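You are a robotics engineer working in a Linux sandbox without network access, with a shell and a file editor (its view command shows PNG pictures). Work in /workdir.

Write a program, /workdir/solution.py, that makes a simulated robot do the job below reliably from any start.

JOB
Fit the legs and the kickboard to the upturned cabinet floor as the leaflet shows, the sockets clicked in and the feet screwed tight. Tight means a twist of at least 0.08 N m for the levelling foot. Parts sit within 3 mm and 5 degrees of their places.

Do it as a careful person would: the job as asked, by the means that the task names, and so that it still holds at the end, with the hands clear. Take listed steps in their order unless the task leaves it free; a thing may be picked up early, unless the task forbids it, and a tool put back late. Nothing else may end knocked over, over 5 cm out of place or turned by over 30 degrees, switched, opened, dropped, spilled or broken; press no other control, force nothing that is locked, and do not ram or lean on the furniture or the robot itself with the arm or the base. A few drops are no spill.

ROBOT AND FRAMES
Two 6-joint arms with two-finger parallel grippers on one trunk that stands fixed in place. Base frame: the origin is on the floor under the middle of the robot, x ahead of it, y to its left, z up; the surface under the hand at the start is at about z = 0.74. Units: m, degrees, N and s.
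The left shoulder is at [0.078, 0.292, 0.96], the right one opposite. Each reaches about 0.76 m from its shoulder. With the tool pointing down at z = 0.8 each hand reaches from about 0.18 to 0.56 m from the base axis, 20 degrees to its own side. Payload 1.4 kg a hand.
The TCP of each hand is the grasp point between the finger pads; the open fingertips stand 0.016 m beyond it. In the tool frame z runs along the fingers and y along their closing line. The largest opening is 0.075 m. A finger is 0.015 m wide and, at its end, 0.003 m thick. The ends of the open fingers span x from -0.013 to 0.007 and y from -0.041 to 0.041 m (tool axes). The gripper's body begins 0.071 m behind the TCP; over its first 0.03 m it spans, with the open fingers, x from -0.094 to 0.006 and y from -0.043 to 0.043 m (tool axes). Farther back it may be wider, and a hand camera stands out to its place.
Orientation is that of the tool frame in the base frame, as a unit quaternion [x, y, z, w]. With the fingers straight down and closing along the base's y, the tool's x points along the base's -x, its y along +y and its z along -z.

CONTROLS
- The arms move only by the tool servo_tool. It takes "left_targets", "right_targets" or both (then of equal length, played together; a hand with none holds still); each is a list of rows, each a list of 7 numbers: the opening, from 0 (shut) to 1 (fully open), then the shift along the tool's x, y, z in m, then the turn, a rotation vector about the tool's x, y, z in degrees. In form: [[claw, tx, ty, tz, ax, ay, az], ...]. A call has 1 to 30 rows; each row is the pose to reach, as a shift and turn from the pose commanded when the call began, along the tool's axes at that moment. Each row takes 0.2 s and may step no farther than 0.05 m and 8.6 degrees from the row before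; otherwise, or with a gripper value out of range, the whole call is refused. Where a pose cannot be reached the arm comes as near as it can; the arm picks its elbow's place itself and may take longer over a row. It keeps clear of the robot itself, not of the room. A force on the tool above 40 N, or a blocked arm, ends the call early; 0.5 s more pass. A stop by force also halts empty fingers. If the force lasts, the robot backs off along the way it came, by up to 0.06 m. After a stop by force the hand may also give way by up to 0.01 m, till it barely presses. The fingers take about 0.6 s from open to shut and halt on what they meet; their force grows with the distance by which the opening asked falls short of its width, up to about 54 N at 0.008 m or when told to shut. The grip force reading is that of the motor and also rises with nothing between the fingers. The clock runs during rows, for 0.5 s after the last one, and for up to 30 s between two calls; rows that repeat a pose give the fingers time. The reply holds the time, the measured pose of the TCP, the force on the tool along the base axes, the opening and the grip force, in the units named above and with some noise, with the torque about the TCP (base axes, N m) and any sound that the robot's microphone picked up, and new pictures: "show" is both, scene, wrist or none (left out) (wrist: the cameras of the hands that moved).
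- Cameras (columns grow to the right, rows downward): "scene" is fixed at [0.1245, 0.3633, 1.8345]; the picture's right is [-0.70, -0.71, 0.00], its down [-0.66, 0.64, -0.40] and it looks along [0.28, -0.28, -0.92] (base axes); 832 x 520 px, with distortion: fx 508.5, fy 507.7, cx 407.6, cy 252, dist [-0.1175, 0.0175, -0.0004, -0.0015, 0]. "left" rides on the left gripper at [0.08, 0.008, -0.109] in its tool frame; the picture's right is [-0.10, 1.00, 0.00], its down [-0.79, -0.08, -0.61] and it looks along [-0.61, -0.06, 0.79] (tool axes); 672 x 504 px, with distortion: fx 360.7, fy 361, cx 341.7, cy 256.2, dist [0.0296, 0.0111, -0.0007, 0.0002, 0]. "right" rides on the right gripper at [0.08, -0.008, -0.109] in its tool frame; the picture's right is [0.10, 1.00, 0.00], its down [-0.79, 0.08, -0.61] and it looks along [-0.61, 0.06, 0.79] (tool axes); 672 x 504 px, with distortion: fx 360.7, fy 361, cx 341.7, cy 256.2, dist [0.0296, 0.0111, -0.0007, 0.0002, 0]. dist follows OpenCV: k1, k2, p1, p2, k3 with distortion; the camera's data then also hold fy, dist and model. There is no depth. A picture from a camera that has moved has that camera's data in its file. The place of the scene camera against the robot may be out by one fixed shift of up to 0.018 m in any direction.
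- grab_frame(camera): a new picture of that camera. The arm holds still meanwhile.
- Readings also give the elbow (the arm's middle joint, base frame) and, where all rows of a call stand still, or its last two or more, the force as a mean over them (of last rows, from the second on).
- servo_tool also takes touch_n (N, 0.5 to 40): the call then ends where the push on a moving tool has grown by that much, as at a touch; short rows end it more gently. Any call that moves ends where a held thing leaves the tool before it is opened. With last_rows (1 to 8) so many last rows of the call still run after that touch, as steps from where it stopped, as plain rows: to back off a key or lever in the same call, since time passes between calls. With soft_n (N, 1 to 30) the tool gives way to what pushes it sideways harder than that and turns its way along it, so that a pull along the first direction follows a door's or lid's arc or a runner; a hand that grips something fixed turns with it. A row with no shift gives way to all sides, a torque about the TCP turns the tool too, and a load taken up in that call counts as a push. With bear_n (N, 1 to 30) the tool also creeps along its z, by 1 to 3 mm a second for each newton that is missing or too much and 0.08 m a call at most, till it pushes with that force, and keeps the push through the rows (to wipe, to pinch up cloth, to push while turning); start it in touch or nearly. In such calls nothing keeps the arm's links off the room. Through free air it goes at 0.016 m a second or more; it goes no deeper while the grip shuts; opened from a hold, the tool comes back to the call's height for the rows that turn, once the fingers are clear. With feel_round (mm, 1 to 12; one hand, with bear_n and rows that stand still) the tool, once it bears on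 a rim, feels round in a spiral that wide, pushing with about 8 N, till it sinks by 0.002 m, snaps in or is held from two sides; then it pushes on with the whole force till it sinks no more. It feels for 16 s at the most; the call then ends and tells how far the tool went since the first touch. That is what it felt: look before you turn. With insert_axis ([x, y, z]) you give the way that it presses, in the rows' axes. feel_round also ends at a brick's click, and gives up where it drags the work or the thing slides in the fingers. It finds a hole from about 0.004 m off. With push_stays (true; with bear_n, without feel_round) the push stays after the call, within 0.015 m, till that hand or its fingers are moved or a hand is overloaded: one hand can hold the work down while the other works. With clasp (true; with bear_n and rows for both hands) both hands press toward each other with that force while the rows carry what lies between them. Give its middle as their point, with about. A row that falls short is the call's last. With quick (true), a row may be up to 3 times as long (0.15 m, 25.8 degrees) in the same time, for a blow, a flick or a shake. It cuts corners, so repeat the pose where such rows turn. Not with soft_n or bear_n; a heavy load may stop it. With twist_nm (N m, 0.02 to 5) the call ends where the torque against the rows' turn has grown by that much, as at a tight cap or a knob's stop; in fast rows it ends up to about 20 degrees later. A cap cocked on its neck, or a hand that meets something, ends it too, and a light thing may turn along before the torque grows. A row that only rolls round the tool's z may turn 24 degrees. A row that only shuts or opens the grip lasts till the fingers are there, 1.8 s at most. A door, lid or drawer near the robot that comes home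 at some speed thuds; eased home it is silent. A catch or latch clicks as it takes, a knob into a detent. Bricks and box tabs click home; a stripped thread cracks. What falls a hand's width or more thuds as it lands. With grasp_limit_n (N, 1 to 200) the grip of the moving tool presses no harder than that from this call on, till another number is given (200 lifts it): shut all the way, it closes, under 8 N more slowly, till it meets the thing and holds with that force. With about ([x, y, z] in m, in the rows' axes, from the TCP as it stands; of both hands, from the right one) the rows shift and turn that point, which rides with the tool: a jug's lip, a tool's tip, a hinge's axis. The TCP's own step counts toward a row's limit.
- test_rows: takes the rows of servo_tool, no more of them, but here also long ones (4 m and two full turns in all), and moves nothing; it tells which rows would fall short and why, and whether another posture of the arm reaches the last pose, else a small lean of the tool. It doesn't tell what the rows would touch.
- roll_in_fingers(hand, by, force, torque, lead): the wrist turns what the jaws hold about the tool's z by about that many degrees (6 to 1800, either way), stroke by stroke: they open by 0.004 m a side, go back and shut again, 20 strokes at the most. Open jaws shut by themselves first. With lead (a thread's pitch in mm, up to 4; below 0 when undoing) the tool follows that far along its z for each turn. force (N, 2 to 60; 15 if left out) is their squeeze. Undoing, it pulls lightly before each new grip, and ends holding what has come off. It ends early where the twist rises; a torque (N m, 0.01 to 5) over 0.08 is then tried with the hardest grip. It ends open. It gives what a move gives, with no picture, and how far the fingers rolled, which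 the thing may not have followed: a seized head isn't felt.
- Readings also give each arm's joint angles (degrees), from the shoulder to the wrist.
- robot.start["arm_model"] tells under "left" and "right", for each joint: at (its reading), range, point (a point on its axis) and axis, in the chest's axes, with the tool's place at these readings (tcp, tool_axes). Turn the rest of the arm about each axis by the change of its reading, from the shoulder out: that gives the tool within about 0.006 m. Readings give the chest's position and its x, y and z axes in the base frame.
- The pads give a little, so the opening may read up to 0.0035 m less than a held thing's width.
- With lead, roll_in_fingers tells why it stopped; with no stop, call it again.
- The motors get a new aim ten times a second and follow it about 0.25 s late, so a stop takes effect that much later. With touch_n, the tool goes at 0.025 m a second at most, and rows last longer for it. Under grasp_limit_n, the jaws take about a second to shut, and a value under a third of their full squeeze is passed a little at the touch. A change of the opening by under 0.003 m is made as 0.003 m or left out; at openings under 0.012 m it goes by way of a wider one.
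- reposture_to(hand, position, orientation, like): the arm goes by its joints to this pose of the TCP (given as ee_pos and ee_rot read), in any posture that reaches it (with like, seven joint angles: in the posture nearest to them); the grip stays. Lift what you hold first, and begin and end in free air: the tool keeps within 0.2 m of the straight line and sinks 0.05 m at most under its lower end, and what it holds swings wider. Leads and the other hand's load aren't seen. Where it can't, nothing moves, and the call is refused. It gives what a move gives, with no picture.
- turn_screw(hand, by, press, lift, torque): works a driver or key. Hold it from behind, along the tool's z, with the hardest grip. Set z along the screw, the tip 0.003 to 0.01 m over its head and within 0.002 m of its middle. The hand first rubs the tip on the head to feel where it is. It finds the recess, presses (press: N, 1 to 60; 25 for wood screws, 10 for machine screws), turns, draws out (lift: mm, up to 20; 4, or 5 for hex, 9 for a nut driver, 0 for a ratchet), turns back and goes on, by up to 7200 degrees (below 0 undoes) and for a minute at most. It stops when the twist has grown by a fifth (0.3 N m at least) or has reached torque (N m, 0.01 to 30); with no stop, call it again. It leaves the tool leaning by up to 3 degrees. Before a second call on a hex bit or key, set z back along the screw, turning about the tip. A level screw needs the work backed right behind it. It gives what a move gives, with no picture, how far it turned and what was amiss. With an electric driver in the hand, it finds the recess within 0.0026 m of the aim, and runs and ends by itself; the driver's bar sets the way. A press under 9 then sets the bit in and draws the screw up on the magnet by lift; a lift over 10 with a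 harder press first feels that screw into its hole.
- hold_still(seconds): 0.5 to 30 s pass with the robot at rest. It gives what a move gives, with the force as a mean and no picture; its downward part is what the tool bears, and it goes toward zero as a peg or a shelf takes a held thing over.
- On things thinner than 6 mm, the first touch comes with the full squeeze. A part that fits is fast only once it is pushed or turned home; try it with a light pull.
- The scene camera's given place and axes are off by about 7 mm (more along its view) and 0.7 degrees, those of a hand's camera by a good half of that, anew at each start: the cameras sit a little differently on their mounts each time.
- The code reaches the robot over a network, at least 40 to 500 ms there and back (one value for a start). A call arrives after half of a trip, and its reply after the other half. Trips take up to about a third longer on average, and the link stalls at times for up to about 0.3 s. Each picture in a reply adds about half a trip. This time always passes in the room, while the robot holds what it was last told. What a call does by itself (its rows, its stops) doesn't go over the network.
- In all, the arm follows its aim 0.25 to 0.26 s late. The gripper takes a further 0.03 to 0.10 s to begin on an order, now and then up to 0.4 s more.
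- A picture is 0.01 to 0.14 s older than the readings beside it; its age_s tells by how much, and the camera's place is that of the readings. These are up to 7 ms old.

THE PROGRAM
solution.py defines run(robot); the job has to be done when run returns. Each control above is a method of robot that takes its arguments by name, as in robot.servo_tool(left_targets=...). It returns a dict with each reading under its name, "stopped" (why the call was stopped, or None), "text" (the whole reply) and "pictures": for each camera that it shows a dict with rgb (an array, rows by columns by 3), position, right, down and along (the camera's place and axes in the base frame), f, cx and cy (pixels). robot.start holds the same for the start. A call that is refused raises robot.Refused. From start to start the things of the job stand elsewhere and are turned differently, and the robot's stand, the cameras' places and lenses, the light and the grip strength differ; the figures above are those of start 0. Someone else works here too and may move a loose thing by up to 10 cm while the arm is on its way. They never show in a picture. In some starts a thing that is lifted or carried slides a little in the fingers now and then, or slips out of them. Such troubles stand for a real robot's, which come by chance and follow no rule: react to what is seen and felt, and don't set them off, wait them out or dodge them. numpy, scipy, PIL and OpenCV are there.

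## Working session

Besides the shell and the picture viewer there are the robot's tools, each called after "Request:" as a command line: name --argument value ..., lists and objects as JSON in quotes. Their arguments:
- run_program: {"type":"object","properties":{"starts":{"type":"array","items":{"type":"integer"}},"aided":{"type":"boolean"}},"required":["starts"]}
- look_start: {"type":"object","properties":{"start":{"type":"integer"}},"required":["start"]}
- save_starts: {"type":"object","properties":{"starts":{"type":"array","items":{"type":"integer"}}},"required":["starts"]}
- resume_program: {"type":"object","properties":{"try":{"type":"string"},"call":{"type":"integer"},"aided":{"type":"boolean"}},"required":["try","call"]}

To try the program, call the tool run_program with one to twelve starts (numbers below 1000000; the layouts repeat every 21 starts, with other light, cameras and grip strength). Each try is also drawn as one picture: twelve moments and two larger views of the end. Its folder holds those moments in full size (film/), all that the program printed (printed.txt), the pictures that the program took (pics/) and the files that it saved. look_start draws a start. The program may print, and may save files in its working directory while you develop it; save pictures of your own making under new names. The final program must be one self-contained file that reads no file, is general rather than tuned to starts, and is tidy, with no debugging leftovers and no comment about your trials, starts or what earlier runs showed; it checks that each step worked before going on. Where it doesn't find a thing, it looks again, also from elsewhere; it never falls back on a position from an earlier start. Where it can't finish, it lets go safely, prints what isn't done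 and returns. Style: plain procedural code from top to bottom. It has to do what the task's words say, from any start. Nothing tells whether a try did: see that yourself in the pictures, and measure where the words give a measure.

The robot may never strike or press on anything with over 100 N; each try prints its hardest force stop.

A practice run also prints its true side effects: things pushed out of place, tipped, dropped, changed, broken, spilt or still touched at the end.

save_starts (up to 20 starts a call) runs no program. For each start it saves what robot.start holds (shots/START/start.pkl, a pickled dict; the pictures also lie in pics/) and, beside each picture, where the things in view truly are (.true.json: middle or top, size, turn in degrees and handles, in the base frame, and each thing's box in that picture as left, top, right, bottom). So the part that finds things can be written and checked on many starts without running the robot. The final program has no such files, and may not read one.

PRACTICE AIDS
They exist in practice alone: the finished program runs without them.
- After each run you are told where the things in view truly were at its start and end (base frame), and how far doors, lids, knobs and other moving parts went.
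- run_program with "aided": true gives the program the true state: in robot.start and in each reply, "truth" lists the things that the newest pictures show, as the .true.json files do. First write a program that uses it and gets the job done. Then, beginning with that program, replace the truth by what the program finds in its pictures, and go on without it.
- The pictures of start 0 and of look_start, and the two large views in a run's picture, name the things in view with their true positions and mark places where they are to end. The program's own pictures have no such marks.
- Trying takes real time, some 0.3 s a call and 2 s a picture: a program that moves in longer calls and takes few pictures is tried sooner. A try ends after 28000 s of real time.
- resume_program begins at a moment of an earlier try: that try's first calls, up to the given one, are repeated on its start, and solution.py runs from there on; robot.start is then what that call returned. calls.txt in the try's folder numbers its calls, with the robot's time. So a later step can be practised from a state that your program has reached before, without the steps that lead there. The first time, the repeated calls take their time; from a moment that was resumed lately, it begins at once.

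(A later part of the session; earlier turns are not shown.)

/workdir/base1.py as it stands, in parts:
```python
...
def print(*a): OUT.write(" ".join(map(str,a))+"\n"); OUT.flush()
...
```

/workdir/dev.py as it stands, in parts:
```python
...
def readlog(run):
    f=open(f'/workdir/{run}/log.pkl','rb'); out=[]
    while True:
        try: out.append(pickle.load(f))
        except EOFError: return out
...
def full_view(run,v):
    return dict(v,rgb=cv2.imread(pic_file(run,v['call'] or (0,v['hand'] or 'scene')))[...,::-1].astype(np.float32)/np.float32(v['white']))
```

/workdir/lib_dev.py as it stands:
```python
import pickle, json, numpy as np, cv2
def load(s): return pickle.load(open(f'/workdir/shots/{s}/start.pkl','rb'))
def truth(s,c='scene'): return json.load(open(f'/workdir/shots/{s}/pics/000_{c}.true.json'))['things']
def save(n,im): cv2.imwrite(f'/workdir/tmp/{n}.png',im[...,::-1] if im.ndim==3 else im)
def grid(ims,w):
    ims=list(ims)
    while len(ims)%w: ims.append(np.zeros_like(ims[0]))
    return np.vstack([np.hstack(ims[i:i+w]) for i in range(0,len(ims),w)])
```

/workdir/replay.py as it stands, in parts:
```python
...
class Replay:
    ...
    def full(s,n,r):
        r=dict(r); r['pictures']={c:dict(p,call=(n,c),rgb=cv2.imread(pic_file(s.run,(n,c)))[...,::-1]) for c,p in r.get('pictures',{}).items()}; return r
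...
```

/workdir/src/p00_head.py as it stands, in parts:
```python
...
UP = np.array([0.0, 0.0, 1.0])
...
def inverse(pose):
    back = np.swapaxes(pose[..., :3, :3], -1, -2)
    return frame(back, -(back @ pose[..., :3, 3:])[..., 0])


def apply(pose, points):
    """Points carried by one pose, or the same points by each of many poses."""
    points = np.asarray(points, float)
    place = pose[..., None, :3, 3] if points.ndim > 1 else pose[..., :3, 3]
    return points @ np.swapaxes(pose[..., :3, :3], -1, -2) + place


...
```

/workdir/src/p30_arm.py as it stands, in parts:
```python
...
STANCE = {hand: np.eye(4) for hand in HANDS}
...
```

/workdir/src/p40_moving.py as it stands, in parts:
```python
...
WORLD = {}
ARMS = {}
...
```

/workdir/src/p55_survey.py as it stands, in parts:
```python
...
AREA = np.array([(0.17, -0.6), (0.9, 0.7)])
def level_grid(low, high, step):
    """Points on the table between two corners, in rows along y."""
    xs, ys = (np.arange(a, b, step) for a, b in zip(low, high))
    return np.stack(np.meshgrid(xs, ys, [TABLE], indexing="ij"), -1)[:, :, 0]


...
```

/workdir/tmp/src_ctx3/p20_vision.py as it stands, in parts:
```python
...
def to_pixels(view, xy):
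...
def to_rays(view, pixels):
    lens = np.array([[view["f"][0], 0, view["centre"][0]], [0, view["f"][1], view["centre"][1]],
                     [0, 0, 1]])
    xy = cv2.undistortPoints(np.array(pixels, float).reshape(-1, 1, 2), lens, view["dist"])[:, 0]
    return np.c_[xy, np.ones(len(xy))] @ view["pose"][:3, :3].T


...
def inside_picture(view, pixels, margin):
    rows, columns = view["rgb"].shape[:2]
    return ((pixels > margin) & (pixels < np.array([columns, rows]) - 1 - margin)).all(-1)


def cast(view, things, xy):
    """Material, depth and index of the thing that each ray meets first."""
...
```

Request:
run_program --starts '[0,1,2,3,4,5,6,7,8,9,10]' --aided true

```text
start 0: the program ran to its end; ended at 148 s after 60 calls; force stops 0; side effects: none; picture: runs/028_start0/film.png
truly, at the start (base frame, m): cabinet floor middle [0.317, 0.049, 0.748], turned -93.0 degrees; cabinet leg middle [0.508, 0.284, 0.787], turned 170.0 degrees; cabinet leg middle [0.565, 0.135, 0.787], turned 162.0 degrees; cabinet leg middle [0.429, 0.325, 0.787], turned -28.0 degrees; cabinet leg middle [0.339, 0.521, 0.787], turned -50.0 degrees; plinth clip middle [0.285, -0.186, 0.748], turned -20.0 degrees; plinth clip middle [0.561, -0.202, 0.748], turned -12.0 degrees; green kickboard middle [0.509, 0.03, 0.803], turned -90.0 degrees; leg socket middle [0.214, 0.35, 0.759], turned 32.0 degrees; levelling foot middle [0.574, -0.118, 0.772], turned 23.0 degrees; leg socket middle [0.28, 0.447, 0.759], turned 91.0 degrees; levelling foot middle [0.342, -0.32, 0.772], turned -163.0 degrees; leg socket middle [0.348, 0.312, 0.759], turned 150.0 degrees; levelling foot middle [0.206, -0.189, 0.772], turned 159.0 degrees; leg socket middle [0.45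, 0.465, 0.759], turned 35.0 degrees; levelling foot middle [0.393, -0.145, 0.772], turned -37.0 degrees
truly, at the end (base frame, m): cabinet floor middle [0.317, 0.049, 0.748], turned -93.0 degrees; cabinet leg middle [0.508, 0.284, 0.787], turned 170.0 degrees; cabinet leg middle [0.565, 0.135, 0.787], turned 162.0 degrees; cabinet leg middle [0.429, 0.325, 0.787], turned -28.0 degrees; cabinet leg middle [0.339, 0.521, 0.787], turned -50.0 degrees; plinth clip middle [0.285, -0.186, 0.748], turned -20.0 degrees; plinth clip middle [0.561, -0.202, 0.748], turned -12.0 degrees; green kickboard middle [0.509, 0.03, 0.803], turned -90.0 degrees; levelling foot middle [0.574, -0.118, 0.772], turned 23.0 degrees; levelling foot middle [0.342, -0.32, 0.772], turned -163.0 degrees; leg socket middle [0.348, 0.312, 0.759], turned 150.0 degrees; levelling foot middle [0.206, -0.189, 0.772], turned 159.0 degrees; leg socket middle [0.45, 0.465, 0.759], turned 35.0 degrees; levelling foot middle [0.393, -0.145, 0.772], turned -37.0 degrees

start 1: the program ran to its end; ended at 162 s after 64 calls; force stops 0; side effects: none; picture: runs/028_start1/film.png
truly, at the start (base frame, m): cabinet floor middle [0.381, 0.108, 0.748], turned -94.0 degrees; cabinet leg middle [0.285, 0.553, 0.787], turned 142.0 degrees; cabinet leg middle [0.555, 0.337, 0.787], turned 167.0 degrees; cabinet leg middle [0.402, 0.452, 0.787], turned 172.0 degrees; cabinet leg middle [0.58, 0.415, 0.787], turned 6.0 degrees; plinth clip middle [0.264, -0.141, 0.748], turned -78.0 degrees; plinth clip middle [0.635, -0.241, 0.748], turned 151.0 degrees; green kickboard middle [0.559, 0.13, 0.803], turned -90.0 degrees; leg socket middle [0.408, 0.361, 0.759], turned 23.0 degrees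; levelling foot middle [0.616, -0.025, 0.772], turned -91.0 degrees; leg socket middle [0.298, 0.431, 0.759], turned -108.0 degrees; levelling foot middle [0.409, -0.296, 0.772], turned -68.0 degrees; leg socket middle [0.652, 0.271, 0.759], turned 153.0 degrees; levelling foot middle [0.522, -0.301, 0.772], turned 83.0 degrees; leg socket middle [0.699, 0.521, 0.759], turned -164.0 degrees; levelling foot middle [0.368, -0.142, 0.772], turned 87.0 degrees
truly, at the end (base frame, m): cabinet floor middle [0.381, 0.108, 0.748], turned -94.0 degrees; cabinet leg middle [0.285, 0.553, 0.787], turned 142.0 degrees; cabinet leg middle [0.555, 0.337, 0.787], turned 167.0 degrees; cabinet leg middle [0.402, 0.452, 0.787], turned 172.0 degrees; cabinet leg middle [0.58, 0.415, 0.787], turned 6.0 degrees; plinth clip middle [0.264, -0.141, 0.748], turned -78.0 degrees; plinth clip middle [0.635, -0.241, 0.748], turned 151.0 degrees; green kickboard middle [0.559, 0.13, 0.803], turned -90.0 degrees; leg socket middle [0.408, 0.361, 0.759], turned 23.0 degrees; levelling foot middle [0.616, -0.025, 0.772], turned -91.0 degrees; leg socket middle [0.298, 0.431, 0.759], turned -108.0 degrees; levelling foot middle [0.409, -0.296, 0.772], turned -68.0 degrees; leg socket middle [0.652, 0.271, 0.759], turned 153.0 degrees; levelling foot middle [0.522, -0.301, 0.772], turned 83.0 degrees; leg socket middle [0.699, 0.521, 0.759], turned -164.0 degrees; levelling foot middle [0.368, -0.142, 0.772], turned 87.0 degrees

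start 2: the program ran to its end; ended at 182 s after 65 calls; force stops 0; side effects: none; picture: runs/028_start2/film.png
truly, at the start (base frame, m): cabinet floor middle [0.419, 0.135, 0.748], turned -83.0 degrees; cabinet leg middle [0.675, 0.282, 0.787], turned -104.0 degrees; cabinet leg middle [0.602, 0.454, 0.787], turned 177.0 degrees; cabinet leg middle [0.412, 0.594, 0.787], turned 108.0 degrees; cabinet leg middle [0.672, 0.421, 0.787], turned -153.0 degrees; plinth clip middle [0.323, -0.297, 0.748], turned -101.0 degrees; plinth clip middle [0.326, -0.209, 0.748], turned 114.0 degrees; green kickboard middle [0.609, 0.13, 0.803], turned -90.0 degrees; leg socket middle [0.61, 0.566, 0.759], turned -144.0 degrees; levelling foot middle [0.415, -0.303, 0.772], turned 179.0 degrees; leg socket middle [0.35, 0.497, 0.759], turned -81.0 degrees; levelling foot middle [0.365, -0.1, 0.772], turned 22.0 degrees; leg socket middle [0.517, 0.415, 0.759], turned 53.0 degrees; levelling foot middle [0.557, -0.301, 0.772], turned -36.0 degrees; leg socket middle [0.509, 0.518, 0.759], turned 23.0 degrees; levelling foot middle [0.664, -0.262, 0.772], turned -47.0 degrees
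truly, at the end (base frame, m): cabinet floor middle [0.419, 0.135, 0.748], turned -83.0 degrees; cabinet leg middle [0.675, 0.282, 0.787], turned -104.0 degrees; cabinet leg middle [0.602, 0.454, 0.787], turned 177.0 degrees; cabinet leg middle [0.412, 0.594, 0.787], turned 108.0 degrees; cabinet leg middle [0.672, 0.421, 0.787], turned -153.0 degrees; plinth clip middle [0.323, -0.297, 0.748], turned -101.0 degrees; plinth clip middle [0.326, -0.209, 0.748], turned 114.0 degrees; green kickboard middle [0.609, 0.13, 0.803], turned -90.0 degrees; leg socket middle [0.61, 0.566, 0.759], turned -144.0 degrees; levelling foot middle [0.415, -0.303, 0.772], turned 179.0 degrees; leg socket middle [0.35, 0.497, 0.759], turned -81.0 degrees; levelling foot middle [0.365, -0.1, 0.772], turned 22.0 degrees; leg socket middle [0.517, 0.415, 0.759], turned 53.0 degrees; levelling foot middle [0.557, -0.301, 0.772], turned -36.0 degrees; leg socket middle [0.509, 0.518, 0.759], turned 23.0 degrees; levelling foot middle [0.664, -0.262, 0.772], turned -47.0 degrees

start 3: the program ran to its end; ended at 155 s after 62 calls; force stops 0; side effects: none; picture: runs/028_start3/film.png
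truly, at the start (base frame, m): cabinet floor middle [0.43, 0.08, 0.748], turned -90.0 degrees; cabinet leg middle [0.688, 0.168, 0.787], turned 151.0 degrees; cabinet leg middle [0.681, 0.384, 0.787], turned 151.0 degrees; cabinet leg middle [0.358, 0.543, 0.787], turned 21.0 degrees; cabinet leg middle [0.401, 0.426, 0.787], turned -60.0 degrees; plinth clip middle [0.369, -0.245, 0.748], turned 7.0 degrees; plinth clip middle [0.284, -0.206, 0.748], turned -36.0 degrees; green kickboard middle [0.609, 0.08, 0.803], turned -90.0 degrees; leg socket middle [0.5, 0.549, 0.759], turned 121.0 degrees; levelling foot middle [0.484, -0.125, 0.772], turned 51.0 degrees; leg socket middle [0.397, 0.334, 0.759], turned -59.0 degrees; levelling foot middle [0.69, -0.094, 0.772], turned -87.0 degrees; leg socket middle [0.72, 0.25, 0.759], turned 175.0 degrees; levelling foot middle [0.475, -0.365, 0.772], turned -132.0 degrees; leg socket middle [0.328, 0.445, 0.759], turned 8.0 degrees; levelling foot middle [0.656, -0.285, 0.772], turned -75.0 degrees
truly, at the end (base frame, m): cabinet floor middle [0.43, 0.08, 0.748], turned -90.0 degrees; cabinet leg middle [0.688, 0.168, 0.787], turned 151.0 degrees; cabinet leg middle [0.681, 0.384, 0.787], turned 151.0 degrees; cabinet leg middle [0.358, 0.543, 0.787], turned 21.0 degrees; cabinet leg middle [0.401, 0.426, 0.787], turned -60.0 degrees; plinth clip middle [0.369, -0.245, 0.748], turned 7.0 degrees; green kickboard middle [0.609, 0.08, 0.803], turned -90.0 degrees; leg socket middle [0.5, 0.549, 0.759], turned 121.0 degrees; levelling foot middle [0.484, -0.125, 0.772], turned 51.0 degrees; leg socket middle [0.397, 0.334, 0.759], turned -59.0 degrees; levelling foot middle [0.69, -0.094, 0.772], turned -87.0 degrees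; leg socket middle [0.72, 0.25, 0.759], turned 175.0 degrees; levelling foot middle [0.475, -0.365, 0.772], turned -132.0 degrees; leg socket middle [0.328, 0.445, 0.759], turned 8.0 degrees; levelling foot middle [0.656, -0.285, 0.772], turned -75.0 degrees

start 4: the program ran to its end; ended at 159 s after 61 calls; force stops 0; side effects: none; picture: runs/028_start4/film.png
truly, at the start (base frame, m): cabinet floor middle [0.434, 0.091, 0.748], turned 91.0 degrees; cabinet leg middle [0.278, 0.305, 0.787], turned 10.0 degrees; cabinet leg middle [0.603, 0.293, 0.787], turned -38.0 degrees; cabinet leg middle [0.668, 0.393, 0.787], turned 42.0 degrees; cabinet leg middle [0.666, 0.293, 0.787], turned 130.0 degrees; plinth clip middle [0.422, -0.186, 0.748], turned -126.0 degrees; plinth clip middle [0.663, -0.277, 0.748], turned 136.0 degrees; green kickboard middle [0.609, 0.08, 0.803], turned -90.0 degrees; leg socket middle [0.35, 0.33, 0.759], turned -86.0 degrees; levelling foot middle [0.506, -0.339, 0.772], turned 84.0 degrees; leg socket middle [0.333, 0.551, 0.759], turned -167.0 degrees; levelling foot middle [0.298, -0.229, 0.772], turned -67.0 degrees; leg socket middle [0.459, 0.321, 0.759], turned -106.0 degrees; levelling foot middle [0.432, -0.342, 0.772], turned -95.0 degrees; leg socket middle [0.371, 0.417, 0.759], turned -83.0 degrees; levelling foot middle [0.687, -0.131, 0.772], turned 95.0 degrees
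truly, at the end (base frame, m): cabinet floor middle [0.434, 0.091, 0.748], turned 91.0 degrees; cabinet leg middle [0.278, 0.305, 0.787], turned 10.0 degrees; cabinet leg middle [0.603, 0.293, 0.787], turned -38.0 degrees; cabinet leg middle [0.668, 0.393, 0.787], turned 42.0 degrees; cabinet leg middle [0.666, 0.293, 0.787], turned 130.0 degrees; plinth clip middle [0.422, -0.186, 0.748], turned -126.0 degrees; plinth clip middle [0.663, -0.277, 0.748], turned 136.0 degrees; green kickboard middle [0.609, 0.08, 0.803], turned -90.0 degrees; leg socket middle [0.35, 0.33, 0.759], turned -86.0 degrees; levelling foot middle [0.506, -0.339, 0.772], turned 84.0 degrees; leg socket middle [0.333, 0.551, 0.759], turned -167.0 degrees; levelling foot middle [0.298, -0.229, 0.772], turned -67.0 degrees; leg socket middle [0.459, 0.321, 0.759], turned -106.0 degrees; levelling foot middle [0.432, -0.342, 0.772], turned -95.0 degrees; leg socket middle [0.371, 0.417, 0.759], turned -83.0 degrees; levelling foot middle [0.687, -0.131, 0.772], turned 95.0 degrees

start 5: the program ran to its end; ended at 165 s after 64 calls; force stops 0; side effects: none; picture: runs/028_start5/film.png
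truly, at the start (base frame, m): cabinet floor middle [0.38, 0.08, 0.748], turned -90.0 degrees; cabinet leg middle [0.227, 0.299, 0.787], turned 87.0 degrees; cabinet leg middle [0.457, 0.307, 0.787], turned -163.0 degrees; cabinet leg middle [0.504, 0.542, 0.787], turned 63.0 degrees; cabinet leg middle [0.702, 0.244, 0.787], turned 108.0 degrees; plinth clip middle [0.278, -0.213, 0.748], turned -9.0 degrees; plinth clip middle [0.344, -0.297, 0.748], turned -79.0 degrees; green kickboard middle [0.559, 0.08, 0.803], turned -90.0 degrees; leg socket middle [0.374, 0.362, 0.759], turned -30.0 degrees; levelling foot middle [0.411, -0.129, 0.772], turned 126.0 degrees; leg socket middle [0.282, 0.411, 0.759], turned -81.0 degrees; levelling foot middle [0.603, -0.189, 0.764], turned -86.0 degrees; leg socket middle [0.368, 0.491, 0.759], turned -73.0 degrees; levelling foot middle [0.451, -0.342, 0.772], turned 23.0 degrees; leg socket middle [0.496, 0.415, 0.759], turned 15.0 degrees; levelling foot middle [0.646, 0.044, 0.772], turned -24.0 degrees
truly, at the end (base frame, m): cabinet floor middle [0.38, 0.08, 0.748], turned -90.0 degrees; cabinet leg middle [0.227, 0.299, 0.787], turned 87.0 degrees; cabinet leg middle [0.457, 0.307, 0.787], turned -163.0 degrees; cabinet leg middle [0.504, 0.542, 0.787], turned 63.0 degrees; cabinet leg middle [0.702, 0.244, 0.787], turned 108.0 degrees; plinth clip middle [0.278, -0.213, 0.748], turned -9.0 degrees; plinth clip middle [0.344, -0.297, 0.748], turned -79.0 degrees; green kickboard middle [0.559, 0.08, 0.803], turned -90.0 degrees; leg socket middle [0.374, 0.362, 0.759], turned -30.0 degrees; levelling foot middle [0.411, -0.129, 0.772], turned 126.0 degrees; leg socket middle [0.282, 0.411, 0.759], turned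 -81.0 degrees; levelling foot middle [0.603, -0.189, 0.764], turned -86.0 degrees; leg socket middle [0.368, 0.491, 0.759], turned -73.0 degrees; levelling foot middle [0.451, -0.342, 0.772], turned 23.0 degrees; leg socket middle [0.496, 0.415, 0.759], turned 15.0 degrees; levelling foot middle [0.646, 0.044, 0.772], turned -24.0 degrees

start 6: the program ran to its end; ended at 153 s after 59 calls; force stops 0; side effects: none; picture: runs/028_start6/film.png
truly, at the start (base frame, m): cabinet floor middle [0.425, 0.086, 0.748], turned -82.0 degrees; cabinet leg middle [0.804, 0.383, 0.787], turned -41.0 degrees; cabinet leg middle [0.453, 0.37, 0.787], turned 90.0 degrees; cabinet leg middle [0.668, 0.366, 0.787], turned -158.0 degrees; cabinet leg middle [0.451, 0.517, 0.787], turned 54.0 degrees; plinth clip middle [0.641, -0.255, 0.748], turned 131.0 degrees; plinth clip middle [0.483, -0.348, 0.748], turned -19.0 degrees; green kickboard middle [0.609, 0.13, 0.803], turned -90.0 degrees; leg socket middle [0.366, 0.323, 0.759], turned 166.0 degrees; levelling foot middle [0.423, -0.098, 0.772], turned 17.0 degrees; leg socket middle [0.375, 0.432, 0.759], turned 143.0 degrees; levelling foot middle [0.378, -0.215, 0.772], turned -106.0 degrees; leg socket middle [0.523, 0.355, 0.759], turned 167.0 degrees; levelling foot middle [0.642, -0.091, 0.772], turned -119.0 degrees; leg socket middle [0.544, 0.558, 0.759], turned 175.0 degrees; levelling foot middle [0.39, -0.3, 0.772], turned -84.0 degrees
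truly, at the end (base frame, m): cabinet floor middle [0.425, 0.086, 0.748], turned -82.0 degrees; cabinet leg middle [0.804, 0.383, 0.787], turned -41.0 degrees; cabinet leg middle [0.453, 0.37, 0.787], turned 90.0 degrees; cabinet leg middle [0.668, 0.366, 0.787], turned -158.0 degrees; cabinet leg middle [0.451, 0.517, 0.787], turned 54.0 degrees; plinth clip middle [0.641, -0.255, 0.748], turned 131.0 degrees; plinth clip middle [0.483, -0.348, 0.748], turned -19.0 degrees; green kickboard middle [0.609, 0.13, 0.803], turned -90.0 degrees; leg socket middle [0.366, 0.323, 0.759], turned 166.0 degrees; levelling foot middle [0.423, -0.098, 0.772], turned 17.0 degrees; leg socket middle [0.375, 0.432, 0.759], turned 143.0 degrees; levelling foot middle [0.378, -0.215, 0.772], turned -106.0 degrees; leg socket middle [0.523, 0.355, 0.759], turned 167.0 degrees; levelling foot middle [0.642, -0.091, 0.772], turned -119.0 degrees; leg socket middle [0.544, 0.558, 0.759], turned 175.0 degrees; levelling foot middle [0.39, -0.3, 0.772], turned -84.0 degrees

start 7: the program ran to its end; ended at 160 s after 61 calls; force stops 0; side effects: none; picture: runs/028_start7/film.png
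truly, at the start (base frame, m): cabinet floor middle [0.461, 0.073, 0.748], turned -88.0 degrees; cabinet leg middle [0.642, 0.311, 0.787], turned -131.0 degrees; cabinet leg middle [0.37, 0.417, 0.787], turned -139.0 degrees; cabinet leg middle [0.569, 0.35, 0.787], turned -72.0 degrees; cabinet leg middle [0.746, 0.228, 0.787], turned -138.0 degrees; plinth clip middle [0.453, -0.193, 0.748], turned 89.0 degrees; plinth clip middle [0.448, -0.324, 0.748], turned -170.0 degrees; green kickboard middle [0.659, 0.08, 0.803], turned -90.0 degrees; leg socket middle [0.679, 0.423, 0.759], turned 44.0 degrees; levelling foot middle [0.337, -0.123, 0.772], turned 25.0 degrees; leg socket middle [0.387, 0.318, 0.759], turned 163.0 degrees; levelling foot middle [0.44, -0.112, 0.772], turned -39.0 degrees; leg socket middle [0.489, 0.329, 0.759], turned -54.0 degrees; levelling foot middle [0.546, -0.364, 0.772], turned -10.0 degrees; leg socket middle [0.508, 0.488, 0.759], turned 60.0 degrees; levelling foot middle [0.352, -0.282, 0.772], turned -114.0 degrees
truly, at the end (base frame, m): cabinet floor middle [0.461, 0.073, 0.748], turned -88.0 degrees; cabinet leg middle [0.642, 0.311, 0.787], turned -131.0 degrees; cabinet leg middle [0.37, 0.417, 0.787], turned -139.0 degrees; cabinet leg middle [0.569, 0.35, 0.787], turned -72.0 degrees; cabinet leg middle [0.746, 0.228, 0.787], turned -138.0 degrees; plinth clip middle [0.453, -0.193, 0.748], turned 89.0 degrees; plinth clip middle [0.448, -0.324, 0.748], turned -170.0 degrees; green kickboard middle [0.659, 0.08, 0.803], turned -90.0 degrees; leg socket middle [0.679, 0.423, 0.759], turned 44.0 degrees; levelling foot middle [0.337, -0.123, 0.772], turned 25.0 degrees; leg socket middle [0.387, 0.318, 0.759],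 turned 163.0 degrees; levelling foot middle [0.44, -0.112, 0.772], turned -39.0 degrees; leg socket middle [0.489, 0.329, 0.759], turned -54.0 degrees; levelling foot middle [0.546, -0.364, 0.772], turned -10.0 degrees; leg socket middle [0.508, 0.488, 0.759], turned 60.0 degrees; levelling foot middle [0.352, -0.282, 0.772], turned -114.0 degrees

start 8: the program ran to its end; ended at 152 s after 60 calls; force stops 0; side effects: none; picture: runs/028_start8/film.png
truly, at the start (base frame, m): cabinet floor middle [0.345, 0.077, 0.748], turned -88.0 degrees; cabinet leg middle [0.484, 0.297, 0.787], turned 169.0 degrees; cabinet leg middle [0.347, 0.344, 0.787], turned 43.0 degrees; cabinet leg middle [0.664, 0.364, 0.787], turned 77.0 degrees; cabinet leg middle [0.348, 0.543, 0.787], turned -16.0 degrees; plinth clip middle [0.258, -0.197, 0.748], turned -16.0 degrees; plinth clip middle [0.574, -0.173, 0.748], turned -150.0 degrees; green kickboard middle [0.509, 0.08, 0.803], turned -90.0 degrees; leg socket middle [0.268, 0.316, 0.759], turned 5.0 degrees; levelling foot middle [0.43, -0.115, 0.766], turned 44.0 degrees; leg socket middle [0.266, 0.472, 0.759], turned -176.0 degrees; levelling foot middle [0.341, -0.37, 0.772], turned 104.0 degrees; leg socket middle [0.637, 0.21, 0.759], turned 56.0 degrees; levelling foot middle [0.405, -0.27, 0.784], turned -90.0 degrees; leg socket middle [0.479, 0.384, 0.759], turned 176.0 degrees; levelling foot middle [0.454, -0.362, 0.772], turned 4.0 degrees
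truly, at the end (base frame, m): cabinet floor middle [0.345, 0.077, 0.748], turned -88.0 degrees; cabinet leg middle [0.484, 0.297, 0.787], turned 169.0 degrees; cabinet leg middle [0.347, 0.344, 0.787], turned 43.0 degrees; cabinet leg middle [0.664, 0.364, 0.787], turned 77.0 degrees; cabinet leg middle [0.348, 0.543, 0.787], turned -16.0 degrees; plinth clip middle [0.258, -0.197, 0.748], turned -16.0 degrees; plinth clip middle [0.574, -0.173, 0.748], turned -150.0 degrees; green kickboard middle [0.509, 0.08, 0.803], turned -90.0 degrees; leg socket middle [0.268, 0.316, 0.759], turned 5.0 degrees; levelling foot middle [0.43, -0.115, 0.766], turned 44.0 degrees; leg socket middle [0.266, 0.472, 0.759], turned -176.0 degrees; levelling foot middle [0.341, -0.37, 0.772], turned 104.0 degrees; leg socket middle [0.637, 0.21, 0.759], turned 56.0 degrees; levelling foot middle [0.405, -0.27, 0.784], turned -90.0 degrees; leg socket middle [0.479, 0.384, 0.759], turned 176.0 degrees; levelling foot middle [0.454, -0.362, 0.772], turned 4.0 degrees

start 9: the program ran to its end; ended at 184 s after 64 calls; force stops 0; side effects: none; picture: runs/028_start9/film.png
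truly, at the start (base frame, m): cabinet floor middle [0.38, 0.18, 0.748], turned -90.0 degrees; cabinet leg middle [0.262, 0.506, 0.787], turned 99.0 degrees; cabinet leg middle [0.654, 0.543, 0.787], turned -69.0 degrees; cabinet leg middle [0.468, 0.422, 0.787], turned -51.0 degrees; cabinet leg middle [0.583, 0.574, 0.787], turned -54.0 degrees; plinth clip middle [0.279, -0.07, 0.748], turned 36.0 degrees; plinth clip middle [0.278, -0.264, 0.748], turned -179.0 degrees; green kickboard middle [0.559, 0.18, 0.803], turned -90.0 degrees; leg socket middle [0.401, 0.563, 0.759], turned 143.0 degrees; levelling foot middle [0.246, 0.06, 0.772], turned -152.0 degrees; leg socket middle [0.574, 0.463, 0.759], turned -56.0 degrees; levelling foot middle [0.496, -0.009, 0.772], turned 61.0 degrees; leg socket middle [0.33, 0.414, 0.759], turned -112.0 degrees; levelling foot middle [0.618, -0.18, 0.772], turned -31.0 degrees; leg socket middle [0.671, 0.362, 0.759], turned -52.0 degrees; levelling foot middle [0.445, -0.271, 0.772], turned 173.0 degrees
truly, at the end (base frame, m): cabinet floor middle [0.38, 0.18, 0.748], turned -90.0 degrees; cabinet leg middle [0.262, 0.506, 0.787], turned 99.0 degrees; cabinet leg middle [0.654, 0.543, 0.787], turned -69.0 degrees; cabinet leg middle [0.468, 0.422, 0.787], turned -51.0 degrees; cabinet leg middle [0.583, 0.574, 0.787], turned -54.0 degrees; plinth clip middle [0.279, -0.07, 0.748], turned 36.0 degrees; plinth clip middle [0.278, -0.264, 0.748], turned -179.0 degrees; green kickboard middle [0.559, 0.18, 0.803], turned -90.0 degrees; leg socket middle [0.401, 0.563, 0.759], turned 143.0 degrees; levelling foot middle [0.246, 0.06, 0.772], turned -152.0 degrees; leg socket middle [0.574, 0.463, 0.759], turned -56.0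 degrees; levelling foot middle [0.496, -0.009, 0.772], turned 61.0 degrees; leg socket middle [0.33, 0.414, 0.759], turned -112.0 degrees; levelling foot middle [0.618, -0.18, 0.772], turned -31.0 degrees; leg socket middle [0.671, 0.362, 0.759], turned -52.0 degrees; levelling foot middle [0.445, -0.271, 0.772], turned 173.0 degrees

start 10: the program ran to its end; ended at 166 s after 64 calls; force stops 0; side effects: none; picture: runs/028_start10/film.png
truly, at the start (base frame, m): cabinet floor middle [0.385, 0.131, 0.748], turned -94.0 degrees; cabinet leg middle [0.525, 0.431, 0.787], turned 41.0 degrees; cabinet leg middle [0.302, 0.55, 0.787], turned 81.0 degrees; cabinet leg middle [0.638, 0.191, 0.787], turned -149.0 degrees; cabinet leg middle [0.641, 0.4, 0.787], turned -72.0 degrees; plinth clip middle [0.317, -0.194, 0.748], turned 7.0 degrees; plinth clip middle [0.511, -0.299, 0.748], turned 74.0 degrees; green kickboard middle [0.559, 0.13, 0.803], turned -90.0 degrees; leg socket middle [0.295, 0.404, 0.759], turned 83.0 degrees; levelling foot middle [0.375, -0.312, 0.772], turned -27.0 degrees; leg socket middle [0.417, 0.545, 0.759], turned 122.0 degrees; levelling foot middle [0.616, -0.21, 0.772], turned -90.0 degrees; leg socket middle [0.428, 0.394, 0.759], turned -172.0 degrees; levelling foot middle [0.242, -0.138, 0.772], turned -71.0 degrees; leg socket middle [0.634, 0.539, 0.759], turned 168.0 degrees; levelling foot middle [0.404, -0.06, 0.772], turned -1.0 degrees
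truly, at the end (base frame, m): cabinet floor middle [0.385, 0.131, 0.748], turned -94.0 degrees; cabinet leg middle [0.525, 0.431, 0.787], turned 41.0 degrees; cabinet leg middle [0.302, 0.55, 0.787], turned 81.0 degrees; cabinet leg middle [0.638, 0.191, 0.787], turned -149.0 degrees; cabinet leg middle [0.641, 0.4, 0.787], turned -72.0 degrees; plinth clip middle [0.317, -0.194, 0.748], turned 7.0 degrees; plinth clip middle [0.511, -0.299, 0.748], turned 74.0 degrees; green kickboard middle [0.559, 0.13, 0.803], turned -90.0 degrees; leg socket middle [0.295, 0.404, 0.759], turned 83.0 degrees; levelling foot middle [0.375, -0.312, 0.772], turned -27.0 degrees; leg socket middle [0.417, 0.545, 0.759], turned 122.0 degrees; levelling foot middle [0.616, -0.21, 0.772], turned -90.0 degrees; leg socket middle [0.428, 0.394, 0.759], turned -172.0 degrees; levelling foot middle [0.242, -0.138, 0.772], turned -71.0 degrees; leg socket middle [0.634, 0.539, 0.759], turned 168.0 degrees; levelling foot middle [0.404, -0.06, 0.772], turned -1.0 degrees
```

```bash
cd /workdir; for s in 0 1 2 3 4 5 6 7 8 9 10; do grep -v "truth\|STATE" runs/028_start$s/out.txt | tr '\n' ' ' | cut -c1-200; echo; done; cat > det.py <<'E'
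from dev import *
class R: pass
def get(run,n=-1):
    run='runs/'+run; L=readlog(run); w,a,s=pickle.loads([l for l in L if l[0]=='state'][-1][2]); WORLD.clear(); WORLD.update(w); ARMS.update(a); STANCE.update(s)
    for x in ARMS.values(): x['picture']['rgb']=np.zeros((504,672,3),np.uint8)
    return [full_view(run,v) for v in [l for l in L if l[0]=='views'][n][2]]
def show(v): return np.ascontiguousarray((255*np.clip(v['rgb']*.85,0,1)**.7).astype(np.uint8)[::-1,::-1])
E
python3 -c "
from det import *
V=get('028_start8'); print(len(V))
V=V[12:22]+V[-10:]
ims=[]
for v in V:
    g=np.stack(np.meshgrid(np.arange(0,672,2),np.arange(0,504,2)),-1); r=to_rays(v,g.reshape(-1,2))@v['pose'][:3,:3]
    m=(cast(v,v['own'],r[:,:2])[2]>=0).reshape(252,336).astype(np.uint8)[::-1,::-1]
    im=cv2.resize(show(v),(336,252),interpolation=cv2.INTER_AREA); im[cv2.morphologyEx(m,cv2.MORPH_GRADIENT,np.ones((2,2)))>0]=(255,0,0); ims.append(im)
save('a',grid(ims,5))"
```

```text
60 148s floor [318.09  47.51 756.  ] -93.26 cpu 5 s 

64 162s floor [383.56 111.59 756.  ] -92.92 cpu 6 s 

65 181s floor [409.85 153.99 756.  ] -80.61 cpu 6 s 

62 154s floor [425.54  78.45 756.  ] -90.12 cpu 5 s 

61 159s floor [428.87  98.73 756.  ] 92.5 cpu 6 s 

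64 165s floor [369.89  70.62 756.  ] -91.62 cpu 6 s 

59 152s floor [423.36  95.01 756.  ] -80.43 cpu 6 s 

61 160s floor [457.99  68.27 756.  ] -88.99 cpu 5 s 

60 152s floor [337.16  75.82 756.  ] -87.69 cpu 6 s 

64 184s floor [378.68 188.91 756.  ] -88.23 cpu 6 s 

64 166s floor [379.38 126.25 756.  ] -94.96 cpu 6 s 

44
```

View /workdir/tmp/a.png

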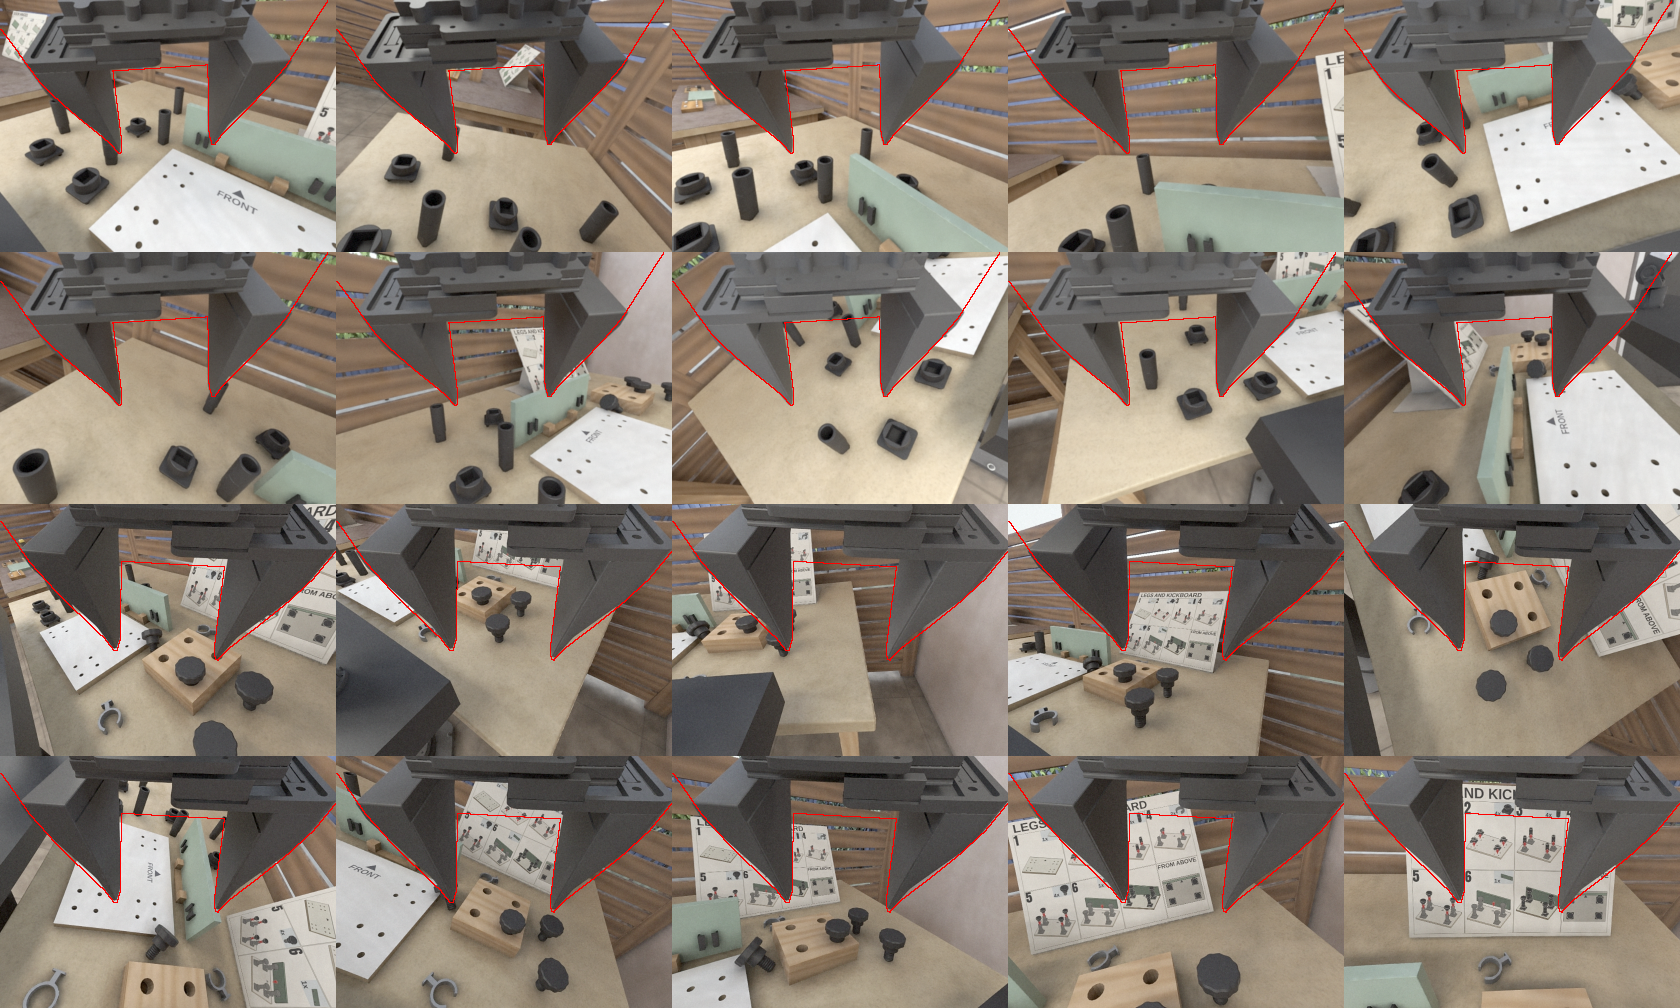

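```bash
cd /workdir; cat > tmp/d1.py <<'E'
import sys; sys.path.insert(0,'/workdir')
from det import *
ims=[]
for s in (8,5,7,2):
    V=get('028_start%d'%s); g=level_grid(*AREA,.003)
    for z in (0,.041):
        P=g.reshape(-1,3)+z*UP; C=[]
        for v in V:
            L=apply(inverse(v['pose']),P); xy=L[:,:2]/np.maximum(L[:,2:],.01); U=to_pixels(v,xy); ok=inside_picture(v,U,2)&(np.abs(xy).max(1)<1.2)
            ok[ok]=cast(v,v['own'],xy[ok])[2]<0
            c=np.full((len(P),3),np.nan,np.float32); u=U[ok].round().astype(int); c[ok]=v['rgb'][u[:,1],u[:,0]]; C.append(c)
        M=np.nan_to_num(np.nanmedian(C,0)).reshape(g.shape)[::-1,::-1]
        if z: ch=(M[...,0]-M[...,1])/(M[...,1]+.02); ims.append(np.repeat(np.clip(ch*700,0,255)[...,None],3,2).astype(np.uint8))
        ims.append((255*np.clip(M*.85,0,1)**.7).astype(np.uint8))
save('a',cv2.resize(grid(ims,3),None,fx=1.25,fy=1.25))
E
python3 tmp/d1.py 2>&1 | grep -v Warn
```

```text
(no output)
```

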